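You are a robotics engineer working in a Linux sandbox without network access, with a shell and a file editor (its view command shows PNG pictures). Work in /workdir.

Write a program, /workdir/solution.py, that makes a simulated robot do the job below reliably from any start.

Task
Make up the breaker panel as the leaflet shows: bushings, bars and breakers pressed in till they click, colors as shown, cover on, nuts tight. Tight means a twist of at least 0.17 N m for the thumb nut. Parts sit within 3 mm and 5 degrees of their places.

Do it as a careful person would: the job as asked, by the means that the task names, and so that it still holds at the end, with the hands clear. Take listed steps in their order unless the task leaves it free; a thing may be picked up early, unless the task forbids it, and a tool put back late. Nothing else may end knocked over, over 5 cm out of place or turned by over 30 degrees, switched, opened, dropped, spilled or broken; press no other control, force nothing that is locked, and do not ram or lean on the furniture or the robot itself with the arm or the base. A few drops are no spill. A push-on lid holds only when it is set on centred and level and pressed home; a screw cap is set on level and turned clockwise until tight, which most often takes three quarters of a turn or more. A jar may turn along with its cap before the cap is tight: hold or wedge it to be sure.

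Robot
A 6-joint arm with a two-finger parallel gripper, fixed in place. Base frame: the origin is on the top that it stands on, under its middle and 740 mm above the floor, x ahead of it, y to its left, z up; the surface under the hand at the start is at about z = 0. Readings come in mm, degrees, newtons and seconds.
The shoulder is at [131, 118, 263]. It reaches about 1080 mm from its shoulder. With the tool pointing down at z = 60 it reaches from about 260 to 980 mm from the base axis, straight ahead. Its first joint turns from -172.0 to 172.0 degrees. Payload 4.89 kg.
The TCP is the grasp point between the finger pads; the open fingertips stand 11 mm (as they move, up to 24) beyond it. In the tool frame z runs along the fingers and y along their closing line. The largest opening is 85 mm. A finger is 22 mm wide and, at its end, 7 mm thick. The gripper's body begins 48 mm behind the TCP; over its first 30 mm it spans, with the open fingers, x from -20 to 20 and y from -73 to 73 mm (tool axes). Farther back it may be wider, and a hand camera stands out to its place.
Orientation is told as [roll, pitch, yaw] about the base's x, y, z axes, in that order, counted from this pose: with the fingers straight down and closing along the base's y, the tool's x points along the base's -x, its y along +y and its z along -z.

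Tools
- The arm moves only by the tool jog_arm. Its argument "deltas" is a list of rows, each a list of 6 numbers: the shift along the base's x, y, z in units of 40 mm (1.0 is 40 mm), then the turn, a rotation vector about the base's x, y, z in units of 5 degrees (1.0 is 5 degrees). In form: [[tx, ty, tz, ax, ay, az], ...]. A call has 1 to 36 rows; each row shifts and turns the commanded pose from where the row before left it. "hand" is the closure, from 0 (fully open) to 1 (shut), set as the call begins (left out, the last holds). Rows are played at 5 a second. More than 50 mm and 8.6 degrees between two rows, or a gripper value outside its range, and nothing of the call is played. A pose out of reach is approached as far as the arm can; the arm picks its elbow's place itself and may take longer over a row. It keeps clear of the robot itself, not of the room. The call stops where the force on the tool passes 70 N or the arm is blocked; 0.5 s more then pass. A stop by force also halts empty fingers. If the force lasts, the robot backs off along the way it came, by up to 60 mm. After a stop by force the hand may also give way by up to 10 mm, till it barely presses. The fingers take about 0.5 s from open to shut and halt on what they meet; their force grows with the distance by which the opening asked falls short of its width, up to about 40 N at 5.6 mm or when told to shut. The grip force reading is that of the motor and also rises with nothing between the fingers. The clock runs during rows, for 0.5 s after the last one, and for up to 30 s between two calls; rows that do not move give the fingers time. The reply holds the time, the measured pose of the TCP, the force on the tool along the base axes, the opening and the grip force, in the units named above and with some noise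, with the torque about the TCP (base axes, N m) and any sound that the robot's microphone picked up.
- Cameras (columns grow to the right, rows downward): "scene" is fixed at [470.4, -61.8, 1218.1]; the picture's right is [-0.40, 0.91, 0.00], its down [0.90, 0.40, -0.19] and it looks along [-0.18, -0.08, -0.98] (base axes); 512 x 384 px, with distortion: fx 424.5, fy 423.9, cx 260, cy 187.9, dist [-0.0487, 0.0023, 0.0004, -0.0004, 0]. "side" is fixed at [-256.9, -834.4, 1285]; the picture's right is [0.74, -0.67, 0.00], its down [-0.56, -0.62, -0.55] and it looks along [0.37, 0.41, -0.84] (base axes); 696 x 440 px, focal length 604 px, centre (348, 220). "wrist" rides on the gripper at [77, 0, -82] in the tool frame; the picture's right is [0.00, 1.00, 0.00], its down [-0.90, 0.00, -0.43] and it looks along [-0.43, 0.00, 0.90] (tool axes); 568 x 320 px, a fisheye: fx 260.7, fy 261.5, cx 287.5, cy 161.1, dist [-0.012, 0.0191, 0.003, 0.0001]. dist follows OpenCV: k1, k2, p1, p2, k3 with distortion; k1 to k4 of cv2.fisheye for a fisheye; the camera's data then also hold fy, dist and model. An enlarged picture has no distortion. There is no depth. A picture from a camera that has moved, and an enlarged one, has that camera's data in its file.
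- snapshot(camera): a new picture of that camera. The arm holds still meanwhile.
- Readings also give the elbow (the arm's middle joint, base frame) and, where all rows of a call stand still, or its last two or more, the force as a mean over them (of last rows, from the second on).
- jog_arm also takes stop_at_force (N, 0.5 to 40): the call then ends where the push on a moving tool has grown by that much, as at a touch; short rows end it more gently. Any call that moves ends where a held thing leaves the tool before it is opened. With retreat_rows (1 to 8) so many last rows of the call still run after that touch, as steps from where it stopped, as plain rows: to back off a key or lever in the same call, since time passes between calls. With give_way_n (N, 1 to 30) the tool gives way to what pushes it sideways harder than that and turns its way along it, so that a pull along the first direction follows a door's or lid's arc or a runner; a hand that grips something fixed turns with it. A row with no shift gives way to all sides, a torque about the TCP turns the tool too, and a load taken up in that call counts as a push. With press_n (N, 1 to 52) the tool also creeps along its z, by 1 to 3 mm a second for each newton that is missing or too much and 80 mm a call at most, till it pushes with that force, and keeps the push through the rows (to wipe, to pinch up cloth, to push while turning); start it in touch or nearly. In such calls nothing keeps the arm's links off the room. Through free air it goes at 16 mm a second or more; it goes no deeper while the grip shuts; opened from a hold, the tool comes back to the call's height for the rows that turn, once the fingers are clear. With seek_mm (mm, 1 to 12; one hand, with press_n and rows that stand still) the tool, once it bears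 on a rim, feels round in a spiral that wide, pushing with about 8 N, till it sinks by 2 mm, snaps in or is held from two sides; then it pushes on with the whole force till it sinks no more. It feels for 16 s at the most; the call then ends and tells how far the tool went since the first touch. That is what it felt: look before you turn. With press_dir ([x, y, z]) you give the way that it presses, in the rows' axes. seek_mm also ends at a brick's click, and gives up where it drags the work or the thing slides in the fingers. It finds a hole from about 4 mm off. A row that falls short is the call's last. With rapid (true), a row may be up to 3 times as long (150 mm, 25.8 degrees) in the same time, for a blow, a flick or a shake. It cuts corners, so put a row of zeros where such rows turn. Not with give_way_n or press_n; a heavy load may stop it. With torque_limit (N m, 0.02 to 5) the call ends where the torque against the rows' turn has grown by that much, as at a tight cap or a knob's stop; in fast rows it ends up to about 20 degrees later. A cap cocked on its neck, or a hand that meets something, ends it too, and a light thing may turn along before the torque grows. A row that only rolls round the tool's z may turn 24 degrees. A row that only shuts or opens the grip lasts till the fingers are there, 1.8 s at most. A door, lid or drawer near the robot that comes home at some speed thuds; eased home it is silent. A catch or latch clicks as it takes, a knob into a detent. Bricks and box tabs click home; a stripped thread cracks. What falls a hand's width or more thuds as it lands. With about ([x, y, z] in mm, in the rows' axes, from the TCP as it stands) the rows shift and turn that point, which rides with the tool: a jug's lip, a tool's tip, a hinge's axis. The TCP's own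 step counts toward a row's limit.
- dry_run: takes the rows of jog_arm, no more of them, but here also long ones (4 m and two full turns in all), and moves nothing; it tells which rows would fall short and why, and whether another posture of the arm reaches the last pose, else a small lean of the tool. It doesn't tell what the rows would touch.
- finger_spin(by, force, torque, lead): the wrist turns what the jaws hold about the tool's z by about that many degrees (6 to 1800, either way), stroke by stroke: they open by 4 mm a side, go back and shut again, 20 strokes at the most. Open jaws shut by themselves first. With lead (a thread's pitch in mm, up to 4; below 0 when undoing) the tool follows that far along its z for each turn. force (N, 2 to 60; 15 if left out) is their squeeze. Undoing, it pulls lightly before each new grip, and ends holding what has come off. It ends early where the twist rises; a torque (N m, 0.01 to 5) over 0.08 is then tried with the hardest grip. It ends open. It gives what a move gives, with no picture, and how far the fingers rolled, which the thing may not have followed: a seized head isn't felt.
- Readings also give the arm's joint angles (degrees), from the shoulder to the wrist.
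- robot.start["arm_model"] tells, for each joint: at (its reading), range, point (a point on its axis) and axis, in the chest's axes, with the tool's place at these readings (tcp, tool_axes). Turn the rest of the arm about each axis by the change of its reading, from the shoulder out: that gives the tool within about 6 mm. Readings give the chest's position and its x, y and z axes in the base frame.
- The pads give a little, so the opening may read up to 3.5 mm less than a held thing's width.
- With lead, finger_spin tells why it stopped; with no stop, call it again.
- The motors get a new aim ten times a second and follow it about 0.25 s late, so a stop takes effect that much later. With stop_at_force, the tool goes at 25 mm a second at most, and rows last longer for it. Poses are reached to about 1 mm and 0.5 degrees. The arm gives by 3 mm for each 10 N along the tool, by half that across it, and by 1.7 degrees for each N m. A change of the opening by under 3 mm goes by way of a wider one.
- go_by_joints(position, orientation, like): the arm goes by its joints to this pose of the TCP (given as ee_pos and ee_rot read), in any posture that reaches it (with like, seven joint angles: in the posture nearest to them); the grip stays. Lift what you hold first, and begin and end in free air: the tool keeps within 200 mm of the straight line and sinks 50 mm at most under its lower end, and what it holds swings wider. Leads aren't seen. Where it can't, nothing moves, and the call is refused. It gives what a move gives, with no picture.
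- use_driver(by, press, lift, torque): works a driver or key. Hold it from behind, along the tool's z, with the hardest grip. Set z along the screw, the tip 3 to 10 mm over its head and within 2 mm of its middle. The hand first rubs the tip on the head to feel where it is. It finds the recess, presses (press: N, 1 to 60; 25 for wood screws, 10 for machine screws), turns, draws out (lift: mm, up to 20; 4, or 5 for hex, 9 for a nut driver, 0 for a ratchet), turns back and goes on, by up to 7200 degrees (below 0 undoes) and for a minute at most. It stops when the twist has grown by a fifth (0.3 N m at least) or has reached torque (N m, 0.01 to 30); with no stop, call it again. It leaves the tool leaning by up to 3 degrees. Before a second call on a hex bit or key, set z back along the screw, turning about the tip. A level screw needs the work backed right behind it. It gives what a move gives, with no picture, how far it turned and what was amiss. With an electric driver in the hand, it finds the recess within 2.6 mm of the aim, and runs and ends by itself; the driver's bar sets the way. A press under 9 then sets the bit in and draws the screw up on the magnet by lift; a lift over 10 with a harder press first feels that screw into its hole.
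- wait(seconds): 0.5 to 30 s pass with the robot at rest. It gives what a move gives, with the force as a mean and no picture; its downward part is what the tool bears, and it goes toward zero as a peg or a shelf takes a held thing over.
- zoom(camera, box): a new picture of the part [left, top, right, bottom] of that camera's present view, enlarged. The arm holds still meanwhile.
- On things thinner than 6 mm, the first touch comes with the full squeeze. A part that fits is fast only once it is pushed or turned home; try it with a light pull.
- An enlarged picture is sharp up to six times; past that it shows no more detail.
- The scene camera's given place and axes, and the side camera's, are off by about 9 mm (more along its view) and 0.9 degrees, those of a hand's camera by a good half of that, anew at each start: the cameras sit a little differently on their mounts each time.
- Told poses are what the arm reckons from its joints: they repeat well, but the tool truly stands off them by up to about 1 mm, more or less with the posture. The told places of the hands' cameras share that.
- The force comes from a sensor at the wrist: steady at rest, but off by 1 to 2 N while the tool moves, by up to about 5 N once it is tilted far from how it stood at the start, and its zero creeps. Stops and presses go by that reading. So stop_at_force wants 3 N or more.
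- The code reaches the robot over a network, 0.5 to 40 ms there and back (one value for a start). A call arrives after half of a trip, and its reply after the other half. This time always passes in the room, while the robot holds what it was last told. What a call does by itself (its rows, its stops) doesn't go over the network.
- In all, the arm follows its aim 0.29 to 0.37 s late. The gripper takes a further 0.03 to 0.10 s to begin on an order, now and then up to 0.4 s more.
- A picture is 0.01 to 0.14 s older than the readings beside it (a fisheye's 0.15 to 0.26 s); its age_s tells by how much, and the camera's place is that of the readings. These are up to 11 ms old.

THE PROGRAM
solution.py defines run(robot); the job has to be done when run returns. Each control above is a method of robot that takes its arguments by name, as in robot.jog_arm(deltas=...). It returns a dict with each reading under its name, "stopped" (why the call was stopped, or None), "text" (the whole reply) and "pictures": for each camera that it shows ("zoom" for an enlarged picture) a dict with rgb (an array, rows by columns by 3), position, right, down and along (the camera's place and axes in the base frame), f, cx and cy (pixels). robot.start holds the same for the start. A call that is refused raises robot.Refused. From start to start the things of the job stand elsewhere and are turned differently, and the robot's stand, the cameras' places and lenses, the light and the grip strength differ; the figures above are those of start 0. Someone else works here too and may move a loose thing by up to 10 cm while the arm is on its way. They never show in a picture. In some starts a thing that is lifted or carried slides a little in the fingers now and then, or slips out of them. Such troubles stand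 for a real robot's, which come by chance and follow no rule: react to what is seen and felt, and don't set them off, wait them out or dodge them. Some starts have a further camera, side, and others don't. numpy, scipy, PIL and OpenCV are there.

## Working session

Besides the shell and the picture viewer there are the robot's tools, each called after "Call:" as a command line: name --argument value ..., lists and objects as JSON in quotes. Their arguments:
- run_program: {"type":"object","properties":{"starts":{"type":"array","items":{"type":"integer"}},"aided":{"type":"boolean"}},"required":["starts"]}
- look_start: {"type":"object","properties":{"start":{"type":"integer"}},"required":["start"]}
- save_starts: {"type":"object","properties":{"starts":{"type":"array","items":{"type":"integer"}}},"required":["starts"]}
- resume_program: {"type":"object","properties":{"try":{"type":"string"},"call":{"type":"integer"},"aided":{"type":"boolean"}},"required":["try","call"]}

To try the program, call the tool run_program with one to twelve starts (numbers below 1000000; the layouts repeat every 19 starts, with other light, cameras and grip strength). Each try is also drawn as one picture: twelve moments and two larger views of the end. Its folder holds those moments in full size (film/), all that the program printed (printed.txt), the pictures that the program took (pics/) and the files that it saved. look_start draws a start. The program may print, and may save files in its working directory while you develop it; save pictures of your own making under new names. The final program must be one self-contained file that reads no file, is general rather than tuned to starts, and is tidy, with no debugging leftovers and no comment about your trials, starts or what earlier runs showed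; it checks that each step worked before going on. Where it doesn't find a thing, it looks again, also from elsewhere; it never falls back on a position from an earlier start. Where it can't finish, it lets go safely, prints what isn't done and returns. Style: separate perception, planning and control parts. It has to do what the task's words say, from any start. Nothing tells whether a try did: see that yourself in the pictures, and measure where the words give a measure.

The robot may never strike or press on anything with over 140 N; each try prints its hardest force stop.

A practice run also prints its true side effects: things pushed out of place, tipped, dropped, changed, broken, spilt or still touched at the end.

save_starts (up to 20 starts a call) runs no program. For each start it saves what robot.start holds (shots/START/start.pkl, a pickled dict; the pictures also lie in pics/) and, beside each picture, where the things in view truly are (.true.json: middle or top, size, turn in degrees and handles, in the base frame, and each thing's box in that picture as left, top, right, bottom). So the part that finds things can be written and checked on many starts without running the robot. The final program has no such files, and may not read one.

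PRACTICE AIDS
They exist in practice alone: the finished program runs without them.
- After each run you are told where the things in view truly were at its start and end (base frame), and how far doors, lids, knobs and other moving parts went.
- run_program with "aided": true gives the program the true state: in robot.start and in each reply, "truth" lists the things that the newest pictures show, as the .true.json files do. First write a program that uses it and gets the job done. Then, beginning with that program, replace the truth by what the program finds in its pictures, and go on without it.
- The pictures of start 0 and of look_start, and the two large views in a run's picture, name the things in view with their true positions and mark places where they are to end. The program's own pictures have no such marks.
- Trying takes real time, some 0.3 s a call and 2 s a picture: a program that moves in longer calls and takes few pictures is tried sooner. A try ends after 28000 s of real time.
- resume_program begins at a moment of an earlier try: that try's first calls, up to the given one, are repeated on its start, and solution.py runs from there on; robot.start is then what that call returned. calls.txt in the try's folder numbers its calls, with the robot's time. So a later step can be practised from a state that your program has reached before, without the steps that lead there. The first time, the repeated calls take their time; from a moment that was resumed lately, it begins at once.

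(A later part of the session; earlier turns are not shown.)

View /workdir/o.png

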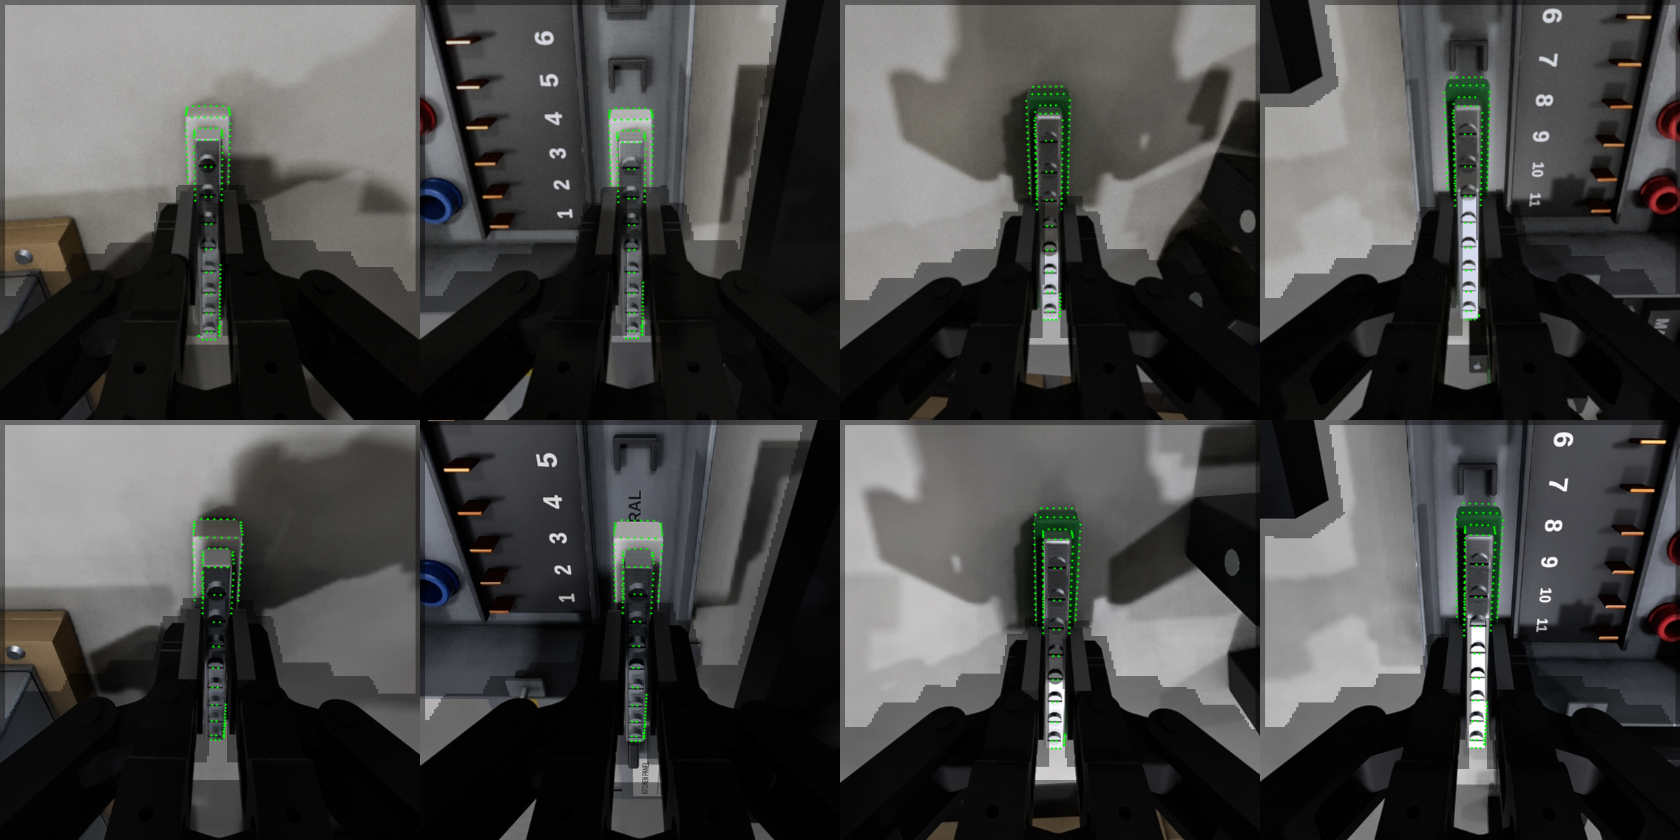

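```bash
cd /workdir && wc -l src/*.py && cat src/a_geometry.py src/b_models.py
```

```text
   218 src/a_geometry.py
   276 src/b_models.py
   562 src/c_perception.py
   470 src/d_planning.py
   171 src/e_control.py
   555 src/f_job.py
  2252 total
"""Assemble the kitchen breaker panel from its leaflet.

The parts of this file: geometry, models, perception, planning, control, the job.
Lengths are in mm, angles in degrees, forces in N; poses are 4 x 4 matrices in the base frame.
"""
import copy
import functools
import itertools
from collections import Counter
from dataclasses import dataclass, field

import cv2
import numpy as np
from scipy.optimize import least_squares
from scipy.spatial import ConvexHull
from scipy.spatial.distance import cdist
from scipy.spatial.transform import Rotation, Slerp


# ======================================================================================
# Geometry
# ======================================================================================

TOOL_DOWN = np.diag([-1.0, 1.0, -1.0, 1.0])
UP = np.array([0.0, 0.0, 1.0])


def shift(x=0.0, y=0.0, z=0.0):
    pose = np.eye(4)
    pose[:3, 3] = x, y, z
    return pose


def turn(axes, degrees):
    pose = np.eye(4)
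    pose[:3, :3] = Rotation.from_euler(axes, degrees, degrees=True).as_matrix()
    return pose


def nudge(six):
    """Pose from a shift and a rotation vector."""
    pose = shift(*six[:3])
    pose[:3, :3] = Rotation.from_rotvec(six[3:], degrees=True).as_matrix()
    return pose


def inverse(pose):
    return np.linalg.inv(pose)


def apply(pose, points):
    return np.asarray(points, float) @ pose[:3, :3].T + pose[:3, 3]


def raised(pose, dz):
    return shift(z=dz) @ pose


def backed(tool, dz):
    """A pose of the tool raised by the steepest way that is square to its closing line."""
    way = UP - tool[2, 1] * tool[:3, 1]
    return shift(*(dz * way / way[2])) @ tool


def resting(up):
    """The least turn that makes a direction point straight up."""
    pose = np.eye(4)
    pose[:3, :3] = Rotation.align_vectors(UP, up)[0].as_matrix()
    return pose


def heading(pose):
    return float(np.degrees(np.arctan2(pose[1, 0], pose[0, 0])))


def tilt(pose):
    return float(np.degrees(np.arccos(np.clip(pose[2, 2], -1, 1))))


def wrap(degrees):
    return (degrees + 180.0) % 360.0 - 180.0


def difference(start, goal):
    """Shift and rotation vector, along the base axes, that lead from one pose to another."""
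    spin = Rotation.from_matrix(goal[:3, :3] @ start[:3, :3].T).as_rotvec(degrees=True)
    return np.r_[goal[:3, 3] - start[:3, 3], spin]


def apart(first, second):
    """Distance and angle between two poses."""
    step = difference(first, second)
    return float(np.linalg.norm(step[:3])), float(np.linalg.norm(step[3:]))


def unit(vectors):
    return vectors / np.maximum(np.linalg.norm(vectors, axis=-1, keepdims=True), 1e-9)


def lattice(xs, ys, zs):
    return np.array(list(itertools.product(np.atleast_1d(xs), np.atleast_1d(ys), np.atleast_1d(zs))), float)


def sphere(step):
    """Directions all round, about a step of so many degrees apart."""
    index = np.arange(int(4 * np.pi / np.radians(step) ** 2))
    z, angle = 1 - (2 * index + 1) / len(index), index * np.pi * (3 - np.sqrt(5))
    return np.c_[np.sqrt(1 - z * z) * np.cos(angle), np.sqrt(1 - z * z) * np.sin(angle), z]


class Shape:
    """A rigid thing: solid boxes and drums, the edges that a camera sees, and how it looks.

    Patches tell its looks from above while it is upright, coats those of its solids from any side.
    """

    def __init__(self, spacing=3.0):
        self.spacing = spacing
        self.boxes, self.drums, self.patches, self.coats = [], [], [], []
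        self.points, self.tangents = np.zeros((0, 3)), np.zeros((0, 3))
        self.marks = []

    def line(self, start, end):
        start, end = np.array(start, float), np.array(end, float)
        count = max(2, int(np.linalg.norm(end - start) / self.spacing + 0.37))
        share = (np.arange(count)[:, None] + 1.0) / (count + 1)
        self.points = np.vstack([self.points, start + share * (end - start)])
        self.tangents = np.vstack([self.tangents, np.tile(unit(end - start), (count, 1))])
        return self

    def frame(self, xs, ys, z):
        for x in xs:
            self.line((x, ys[0], z), (x, ys[1], z))
        for y in ys:
            self.line((xs[0], y, z), (xs[1], y, z))
        return self

    def ring(self, radius, z, centre=(0.0, 0.0)):
        angles = np.linspace(0, 2 * np.pi, max(12, int(8 * radius / self.spacing + 0.37)), endpoint=False)
        cos, sin, zero = np.cos(angles), np.sin(angles), np.zeros_like(angles)
        self.points = np.vstack([self.points, np.c_[centre[0] + radius * cos, centre[1] + radius * sin, zero + z]])
        self.tangents = np.vstack([self.tangents, np.c_[-sin, cos, zero]])
        return self

    def box(self, xs, ys, zs, look=None):
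        self.boxes.append(np.array([xs, ys, zs], float).T)
        if look:
            inner = lattice(*(np.linspace(low, high, 2 * int((high - low) / 16) + 3)[1::2] for low, high in (xs, ys, zs)))
            self.coats.append((look, Shape().box(xs, ys, zs), inner))
        for x, y in itertools.product(xs, ys):
            self.line((x, y, zs[0]), (x, y, zs[1]))
        return self.frame(xs, ys, zs[0]).frame(xs, ys, zs[1])

    def drum(self, radius, zs, look=None):
        self.drums.append((radius, *zs))
        if look:
            self.coats.append((look, Shape().drum(radius, zs), Shape().ring(radius - 2.5, np.mean(zs)).points))
        return self.ring(radius, zs[0]).ring(radius, zs[1])

    def mark(self, figure, pose):
        """Draw a flat figure on a face, which looks along the pose's z."""
        self.marks.append((pose[:3, 2], apply(pose, figure.points), figure.tangents @ pose[:3, :3].T))
        return self

    def patch(self, look, points):
        self.patches.append((look, np.asarray(points, float)))
        return self

    def distance(self, points):
        """About how far points lie outside the shape; below 0 inside it."""
        gaps = [np.maximum(low - points, points - high).max(-1) for low, high in self.boxes]
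        gaps += [np.max([np.linalg.norm(points[..., :2], axis=-1) - radius, bottom - points[..., 2], points[..., 2] - top], axis=0)
                 for radius, bottom, top in self.drums]
        return np.min(gaps, axis=0)

    def entry(self, eye, rays, slack=0.0):
        """At what multiple of each ray from the eye the shape, shrunk by some slack, is first met."""
        rays = np.where(np.abs(rays) < 1e-9, 1e-9, rays)
        spans = []
        for low, high in self.boxes:
            first, second = (low + slack - eye) / rays, (high - slack - eye) / rays
            spans.append((np.minimum(first, second).max(1), np.maximum(first, second).min(1)))
        for radius, bottom, top in self.drums:
            first, second = (bottom + slack - eye[2]) / rays[:, 2], (top - slack - eye[2]) / rays[:, 2]
            square = (rays[:, :2] ** 2).sum(1)
            nearest = -(rays[:, :2] @ eye[:2]) / square
            half = np.sqrt(np.maximum(nearest ** 2 - (eye[:2] @ eye[:2] - (radius - slack) ** 2) / square, 0))
            spans.append((np.maximum(np.minimum(first, second), nearest - half), np.minimum(np.maximum(first, second), nearest + half)))
        return np.min([np.where(np.maximum(enter, 0) < leave, enter, np.inf) for enter, leave in spans], axis=0)

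    def hides(self, points, eye, slack=0.3):
        """Which points have this shape between themselves and the eye (all in the shape's frame)."""
        return self.entry(eye, points - eye, slack) < 1

    def outline(self, eye):
        """Edge points and their directions that are in view from the eye, with the drums' flanks and the marks."""
        flanks = Shape(self.spacing / 2)
        for radius, bottom, top in self.drums:
            if np.hypot(*eye[:2]) > 2 * radius:
                spread = np.arccos(radius / np.hypot(*eye[:2]))
                for angle in np.arctan2(eye[1], eye[0]) + np.array([spread, -spread]):
                    x, y = radius * np.cos(angle), radius * np.sin(angle)
                    flanks.line((x, y, bottom), (x, y, top))
        marks = [edges for facing, *edges in self.marks if facing @ unit(eye) > 0.45]
        points, tangents = (np.vstack(rows) for rows in zip((self.points, self.tangents), (flanks.points, flanks.tangents), *marks))
        seen = ~self.hides(points, eye) & (np.abs((unit(eye - points) * tangents).sum(1)) < 0.95)
        return points[seen], tangents[seen]

    def skin(self, eye):
        """For each coated solid its look and those of its inner points that no other solid hides from the eye."""
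        found = [(look, points[solid.entry(eye, points - eye) <= self.entry(eye, points - eye) + 1e-3]) for look, solid, points in self.coats]
        return [(look, points) for look, points in found if len(points)]

    def corners(self):
        """Points that span the shape."""
        spans = [lattice(*box.T) for box in self.boxes]
        spans += [Shape().ring(r, bottom).ring(r, top).points for r, bottom, top in self.drums]
        return np.vstack(spans)


# ======================================================================================
# Models: the parts, the panel, the leaflet and the gripper, each in its own frame
# ======================================================================================

@dataclass(eq=False)
class Kind:
    """A sort of part. Its origin is the middle of its underside, its axes are the panel's once it is fitted."""
    name: str
    family: str
    shape: Shape
    period: float           # it looks the same after this turn about z; 0 for a round part
    grip_width: float
    grip_height: float      # of the fingertips over the underside
    slabs: list             # where else it can be pinched: a frame with the closing line as y, and half sizes
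    rests: list             # how it can lie: the regrasps left till it is upright, and the direction that is up
    grip_offset: float = 0.0
    slots: int = 0
    press_point: tuple = (0, 0, 22)

    def __post_init__(self):
        self.corners = self.shape.corners()
        self.bounds = np.array([self.corners.min(0), self.corners.max(0)])
        self.radius = float(np.linalg.norm(self.corners[:, :2], axis=1).max())
        self.size = float(np.linalg.norm(self.corners - self.bounds.mean(0), axis=1).max())
        self.usual_outline = np.mean([len(self.shape.outline(400 * up)[0]) for up in self.attitudes(30)])

    def headings(self, step):
        return np.arange(0.0, self.period or step, step)

    def symmetries(self):
        return np.arange(0, 360, self.period or 1)

    def attitudes(self, step):
        """The directions of its own that may point up after a fall, so many degrees apart."""
        if self.period == 0:
            return [turn("y", angle)[:3, 2] for angle in np.arange(0, 181, step)]
        ups = sphere(step)
        return ups[ups[:, 2] > 0.8] if self.family == "cover" else ups[ups[:, 1] > 0] if self.period == 180 else ups

    def laid(self, up):
        """Its pose on a level surface, over the origin, with a direction of its own pointing up."""
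        pose = resting(up)
        pose[:3, 3] = -np.r_[apply(pose, self.bounds.mean(0))[:2], (self.corners @ up).min()]
        return pose


@dataclass(eq=False)
class Part:
    kind: Kind
    pose: np.ndarray
    score: float = 1.0

    @property
    def middle(self):
        return apply(self.pose, self.kind.bounds.mean(0))

    def off(self, goal):
        """By how much it is off a pose: sideways, in height and in angle."""
        local = inverse(goal) @ self.pose
        angle = min(apart(turn("z", spin), local)[1] for spin in self.kind.symmetries())
        return np.array([np.hypot(*local[:2, 3]), abs(local[2, 3]), angle])

    def overlaps(self, other):
        """Whether the middle of either lies within the other."""
        for one, two in ((self, other), (other, self)):
            (low, high), point = one.kind.bounds, apply(inverse(one.pose), two.middle)
            if np.all((point > low - [5, 5, 30]) & (point < high + [5, 5, 30])):
                return True
        return False


ACROSS_X, ACROSS_Y, ACROSS_Z = turn("z", 90), np.eye(4), turn("x", 90)


def slab(across, xs, ys, zs):
    low, high = np.array([xs, ys, zs], float).T
    return shift(*(low + high) / 2) @ across, np.abs((high - low) / 2 @ across[:3, :3])


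def round_slabs(radius, zs):
    diameter, half = slab(ACROSS_Y, (-3, 3), (-radius, radius), zs)
    return [(turn("z", angle) @ diameter, half) for angle in range(0, 180, 12)]


ROUND_RESTS = [(0, UP)] + [(rank, turn("yz", (slant, angle))[:3, 2]) for angle in range(0, 360, 12)
                           for rank, slant in ((0.3, 20), (1, 90), (1.3, 110))]


def bushing(name, colour, radius):
    shape = Shape(2.0).drum(radius - 1.5, (0, 8), colour).drum(radius + 2, (8, 11), colour).drum(radius, (11, 21.3), colour)
    shape.ring(radius - 4.1, 0).ring(radius - 4.1, 22).patch(colour, Shape(8).ring(radius - 2, 22).points)
    shape.patch("not " + colour, lattice([-2, 2], [-2, 2], 22)).patch("not " + colour, Shape(12).ring(radius + 14, 22).points)
    slabs = round_slabs(radius + 1, (2, 22)) + [slab(ACROSS_Z, (-radius, radius), (-radius, radius), (0, 22))]
    return Kind(name, "bushing", shape, 0, 2 * radius, 13.0, slabs, ROUND_RESTS)


def thumb_nut():
    shape = Shape(2.0).drum(11.2, (3.5, 14.6), "gold").drum(6.0, (0, 3.5)).ring(3.2, 15).ring(3.4, 0)
    shape.patch("gold", Shape(6).ring(7.5, 15).points)
    shape.patch("pit", [[0, 0, 15]]).patch("not gold", Shape(12).ring(23, 15).points)
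    slabs = round_slabs(11.2, (3.5, 14.6)) + [slab(ACROSS_Z, (-6, 6), (-6, 6), (0, 15))]
    return Kind("thumb nut", "nut", shape, 0, 22.4, 6.5, slabs, ROUND_RESTS)


def bar(name, colour, base_look):
    screws = np.linspace(-42, 42, 8)
    base, strip = ((-7.9, 7.9), (-55, 55), (0, 11.8)), ((-4.8, 4.8), (-50.8, 50.8), (11.8, 21.8))
    shape, holes = Shape(2.5).box(*base, colour).box(*strip, "pale"), Shape()
    for y in screws:
        shape.mark(Shape(2.5).line((-3, y, 0), (3, y, 0)), shift(z=24.4))
        holes.ring(2.05, 0, (0, y))
    holes.points, holes.tangents = holes.points[::3], holes.tangents[::3]
    for side in (-1, 1):
        shape.mark(holes, shift(4.8 * side, 0, 17) @ turn("y", 90 * side))
    shape.patch("ink", lattice([-1, 1], screws, 24)).patch("not ink", lattice(0, screws[1:] - 6, 22))
    shape.patch("not dark", lattice(0, screws[1:] - 6, 22)).patch("not ink", lattice(0, [-66, -54, 54, 66], 22))
    shape.patch(base_look, lattice([-6.5, 6.5], screws, 12))
    slabs = [slab(ACROSS_X, *base), slab(ACROSS_X, *strip), slab(ACROSS_Z, *strip[:2], (0, 22))]
    rests = [(0, UP)] + [(rank, sign * up) for sign in (-1, 1) for rank, up in ((1, np.array([0, 1, 0])), (2, np.array([1, 0, 0])))]
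    return Kind(name, "bar", shape, 180, 9.5, 15.5, slabs, rests)


def breaker(colour, slots):
    half = 12.5 * slots - 0.4
    body, label = ((-37.5, 37.5), (-half, half), (0, 51)), ((-22.3, 22.3), (-half, half), (51, 63))
    shape = Shape(3.0).box(*body, "plain").box(*label, {"white": "pale"}.get(colour, colour)).box((3, 11), (6.1 - half, half - 6.1), (63, 74))
    screws = [0.0] if slots == 1 else [-12.5, 12.5]
    for y in screws:
        shape.ring(2.9, 53, (-30.7, y)).line((37.5, y - 2.5, 0), (37.5, y - 2.5, 19)).line((37.5, y + 2.5, 0), (37.5, y + 2.5, 19))
    across = np.linspace(3.5 - half, half - 3.5, 1 + slots)
    ends = np.vstack([lattice([-35, -26, 27, 34], across, 51), lattice(7, across / 3, 74)])
    shape.patch(colour, lattice([-21, -2, 0], across, 63)).patch(colour, lattice([15, 21], across, 63))
    shape.patch("dull", ends).patch("not chalk", ends).patch("near spot", lattice(-30.7, screws, 53))
    shape.patch("near ink" if colour in ("yellow", "white") else "near chalk", lattice([-15, -10], [-5, 0, 5], 63))
    if colour != "slate":
        shape.patch("not " + colour, ends)
    slabs = [slab(ACROSS_X, *body), slab(ACROSS_Y, *body[:2], (0, 63)), slab(ACROSS_X, *label),
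             slab(ACROSS_Z, (-22.3, 0), (-half, half), (0, 63)), slab(ACROSS_Z, (23, 37.5), *body[1:])]
    rests = [(0, UP)] + [(1, sign * np.eye(3)[axis]) for sign in (-1, 1) for axis in (0, 1)]
    name = "main breaker" if colour == "slate" else colour + " breaker"
    return Kind(name, "breaker", shape, 360, 44.6, 54.5, slabs, rests, slots=slots, press_point=(-10, 0, 63))


def panel_cover():
    shape = Shape(6.0).frame((-100, 114), (-167, 167), 2).frame((-23, 23), (-140, 140), 2)
    shape.boxes.append(np.array([[-100, -167, 0], [114, 167, 2]], float))
    shape.frame((61.5, 91.3), (-150, -61), 2).frame((-89.5, -39), (45, 156), 2)
    handles = [(xs, (-30, 30), (2, 21.5)) for xs in ((33.3, 46.7), (-46.7, -33.3))]
    shape.box(*handles[0]).box(*handles[1]).ring(3.3, 2, (0, STUD_Y)).ring(3.3, 2, (0, -STUD_Y))
    shape.patch("yellow", lattice([65, 88], [-146, -105, -65], 2)).patch("dull", lattice([-40, 40], [-26, 0, 26], 22))
    shape.patch("light", lattice([-86, -42], [49, 100, 152], 2))
    shape.patch("not yellow", [[56, -105, 2], [97, -105, 2], [76, -156, 2], [76, -55, 2]])
    return Kind("cover", "cover", shape, 360, 13.4, 5.0, [slab(ACROSS_X, *handle) for handle in handles], [(0, UP)], grip_offset=40.0)


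# The panel's origin is on the table, midway between its studs; x points to the row of holes.
FLOOR_Z, DECK_Z, RIM_Z, COVER_Z, NUT_Z, STUD_TOP_Z, STUD_Y = 20.0, 27.0, 82.0, 84.7, 87.1, 100.0, 153.0
SLOT_PITCH = 25.4
SLOT_Y = SLOT_PITCH * np.arange(5, -6, -1)
HOLES = [(74.0, y) for y in (115.0, 50.0, -8.0, -66.0, -124.0)]
BAR_SEATS = [(-69.0, 72.0), (-69.0, -72.0)]
DIGITS = np.c_[[-20.5, -20.15, -19.9, -20.1, -19.85, -20.05, -18.85, -20.05, -20.0, -20.25, -20.5],
               SLOT_Y + [0.4, 0.15, -0.1, -0.1, 0.35, 0.45, 0.2, 0.25, 0.15, -0.2, 0.3], np.full(11, 26.7)]

FEEDER_BUSHING, CABLE_BUSHING = bushing("feeder bushing", "blue", 15.0), bushing("cable bushing", "red", 12.0)
NEUTRAL_BAR, GROUND_BAR = bar("neutral bar", "pale", "not near green"), bar("ground bar", "green", "near green")
BREAKERS = {colour: breaker(colour, slots) for colour, slots in
            (("slate", 2), ("red", 2), ("yellow", 1), ("blue", 1), ("white", 1), ("green", 1))}
COVER, NUT = panel_cover(), thumb_nut()


def panel_shape():
    shape = Shape(8.0).box((-108, 122), (-177, 177), (0, FLOOR_Z)).box((-43, 43), (-144, 144), (0, DECK_Z))
    shape.box((-97, -95), (-165, 165), (0, RIM_Z)).box((109, 111), (-165, 165), (0, RIM_Z)).box((17, 31), (-128, 128), (0, 41))
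    for sign in (-1, 1):
        shape.box((-97, 111), sorted((163 * sign, 165 * sign)), (0, RIM_Z)).box(sorted((39 * sign, 43 * sign)), (-144, 144), (0, 35))
        shape.box((-12, 12), sorted((145 * sign, 163 * sign)), (70, 83)).box((-3, 3), sorted((150 * sign, 156 * sign)), (RIM_Z, STUD_TOP_Z))
        for x, y in BAR_SEATS:
            shape.box((x - 11, x + 11), sorted((y + 41 * sign, y + 58.5 * sign)), (0, DECK_Z))
    shape.patch("near chalk", DIGITS).patch("dark", lattice([-33, -4, 6], SLOT_Y[::2], DECK_Z))
    return shape.patch("near copper", lattice(24, SLOT_Y, 41))


def panel_floor():
    """The edges that tell one slot from the next: the holes, the bars' guides and the ends of the deck and the box."""
    shape = Shape(3.0)
    shape.boxes = PANEL.boxes
    for hole, radius in zip(HOLES, (13.7, 10.7, 10.7, 10.7, 10.7)):
        shape.ring(radius, FLOOR_Z, hole)
    for (x, y), end, side in itertools.product(BAR_SEATS, (-1, 1), (-1, 1)):
        shape.line((x + 11 * side, y + 41 * end, DECK_Z), (x + 11 * side, y + 58.5 * end, DECK_Z))
        shape.line((x + 11 * side, y + 58.5 * end, DECK_Z), (x, y + 58.5 * end, DECK_Z))
    for end in (-1, 1):
        shape.line((-97, 165 * end, RIM_Z), (111, 165 * end, RIM_Z)).line((-39, 144 * end, DECK_Z), (39, 144 * end, DECK_Z))
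    return shape


PANEL = panel_shape()
PANEL_FLOOR = panel_floor()

# The leaflet's x runs up the sheet from the table, its y to the left; it leans back on a stand.
LEAFLET_LEAN = turn("y", -60.0)
LEAFLET_VIEW_MIDDLE = np.array([51.0, -101.4, 0.0])
LEAFLET_SLOTS = lattice(45.5, -101.4 + SLOT_Y * 0.2945, 0)


def leaflet_shape():
    shape = Shape(5.0).frame((16.5, 85), (-154.2, -48.7), 0).frame((42.5, 55.5), (-142.5, -60.2), 0)
    shape.frame((66.5, 75.5), (-145.7, -118.7), 0).frame((23, 37.5), (-87.7, -55.7), 0)
    shape.ring(3.6, 0, (49, -56.2)).ring(3.6, 0, (49, -146.5))
    shape.boxes.append(np.array([[0, -210, -8], [306, 210, 0]], float))
    shape.patch("near yellow", lattice(71, [-141, -132, -123], 0))
    shape.patch("not light", np.vstack([lattice(22, [-148, -125, -100], 0), lattice(79, [-110, -85, -55], 0),
                                        lattice([50, 71], [110, 130], 0), lattice(228, [115, 150, 180], 0)]))
    return shape.patch("light", np.vstack([lattice([22, 50, 79], [-190, -163, -40, 25, 180], 0),
                                           lattice(290, [-60, -130, -200], 0)]))


LEAFLET = leaflet_shape()

CAMERA_IN_TOOL = np.array([[0, -0.9035, -0.4286, 77], [1, 0, 0, 0], [0, -0.4286, 0.9035, -81.6], [0, 0, 0, 1]])
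CAMERA_HOUSING = Shape(12.0).box((38, 106), (-16, 16), (-120, -78))
PEDESTAL = Shape(20.0).box((-130, 155), (-220, 130), (68, 102))
TABLE = Shape(1000.0).box((-1500, 1500), (-1500, 1500), (-50, 0))


def fingertip_reach(opening):
    """How far the fingertips stand beyond the TCP."""
    return float(np.interp(opening, [17, 25, 34.5, 42.5, 55, 68.5, 77, 85], [24.2, 23.9, 23, 22.2, 19.7, 16.6, 13.7, 10.7]))


def gripper_shape(opening):
    tip, shape = fingertip_reach(opening), Shape(7.0)
    steps = [(11, 0, 7, 0, 37.5), (7.5, 7, 13.5, 6, 38), (14, 0, 24, 36, 41), (14, 5, 33, 41, 47),
             (14, 5, 42, 47, 55), (14, 5, 56, 55, 72)]
    for side, (half, inner, outer, low, high) in itertools.product((-1, 1), steps):
        across = sorted(side * min(opening / 2 + depth, 73) for depth in (inner, outer))
        shape.box((-half, half), across, (tip - high, tip - low))
    shape.spacing = 14.0
    shape.box((-14, 14), (-73, 73), (-92, -55)).box((-20, 20), (-42, 42), (-100, -48))
    return shape.box((-38, 38), (-38, 38), (-160, -100)).box((-56, -28), (-19, 19), (-122, -82))


class Scene:
    """What stands where."""

    def __init__(self):
        self.panel = self.leaflet = None
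        self.ground = None      # the lines that bound the stretch of table which the parts were found on
        self.loose, self.fitted = [], []
        self.failed = []        # poses of the tool at which taking hold did not work out

    @property
    def table(self):
        return shift(z=0 if self.panel is None else self.panel[2, 3])

    def fixtures(self):
        known = [(PEDESTAL, np.eye(4)), (PANEL, self.panel), (LEAFLET, self.leaflet)]
        return [(shape, pose) for shape, pose in known if pose is not None]

    def things(self, without=None, table=True):
        parts = [(part.kind.shape, part.pose) for part in self.loose + self.fitted if part is not without]
        return [(TABLE, self.table)] * table + self.fixtures() + parts

    def stands(self, part):
        """Whether a part stands upright on the table."""
        return tilt(part.pose) < 0.1 and abs(part.pose[2, 3] - self.table[2, 3]) < 0.1

    def has_failed(self, tool):
        return any(np.all(np.less(apart(tool, other), (5, 6))) for other in self.failed)

    def within_ground(self, points):
        """How far points lie inside the ground's outline."""
        return -(points[..., :2] @ self.ground[:, :2].T + self.ground[:, 2]).max(-1)
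```

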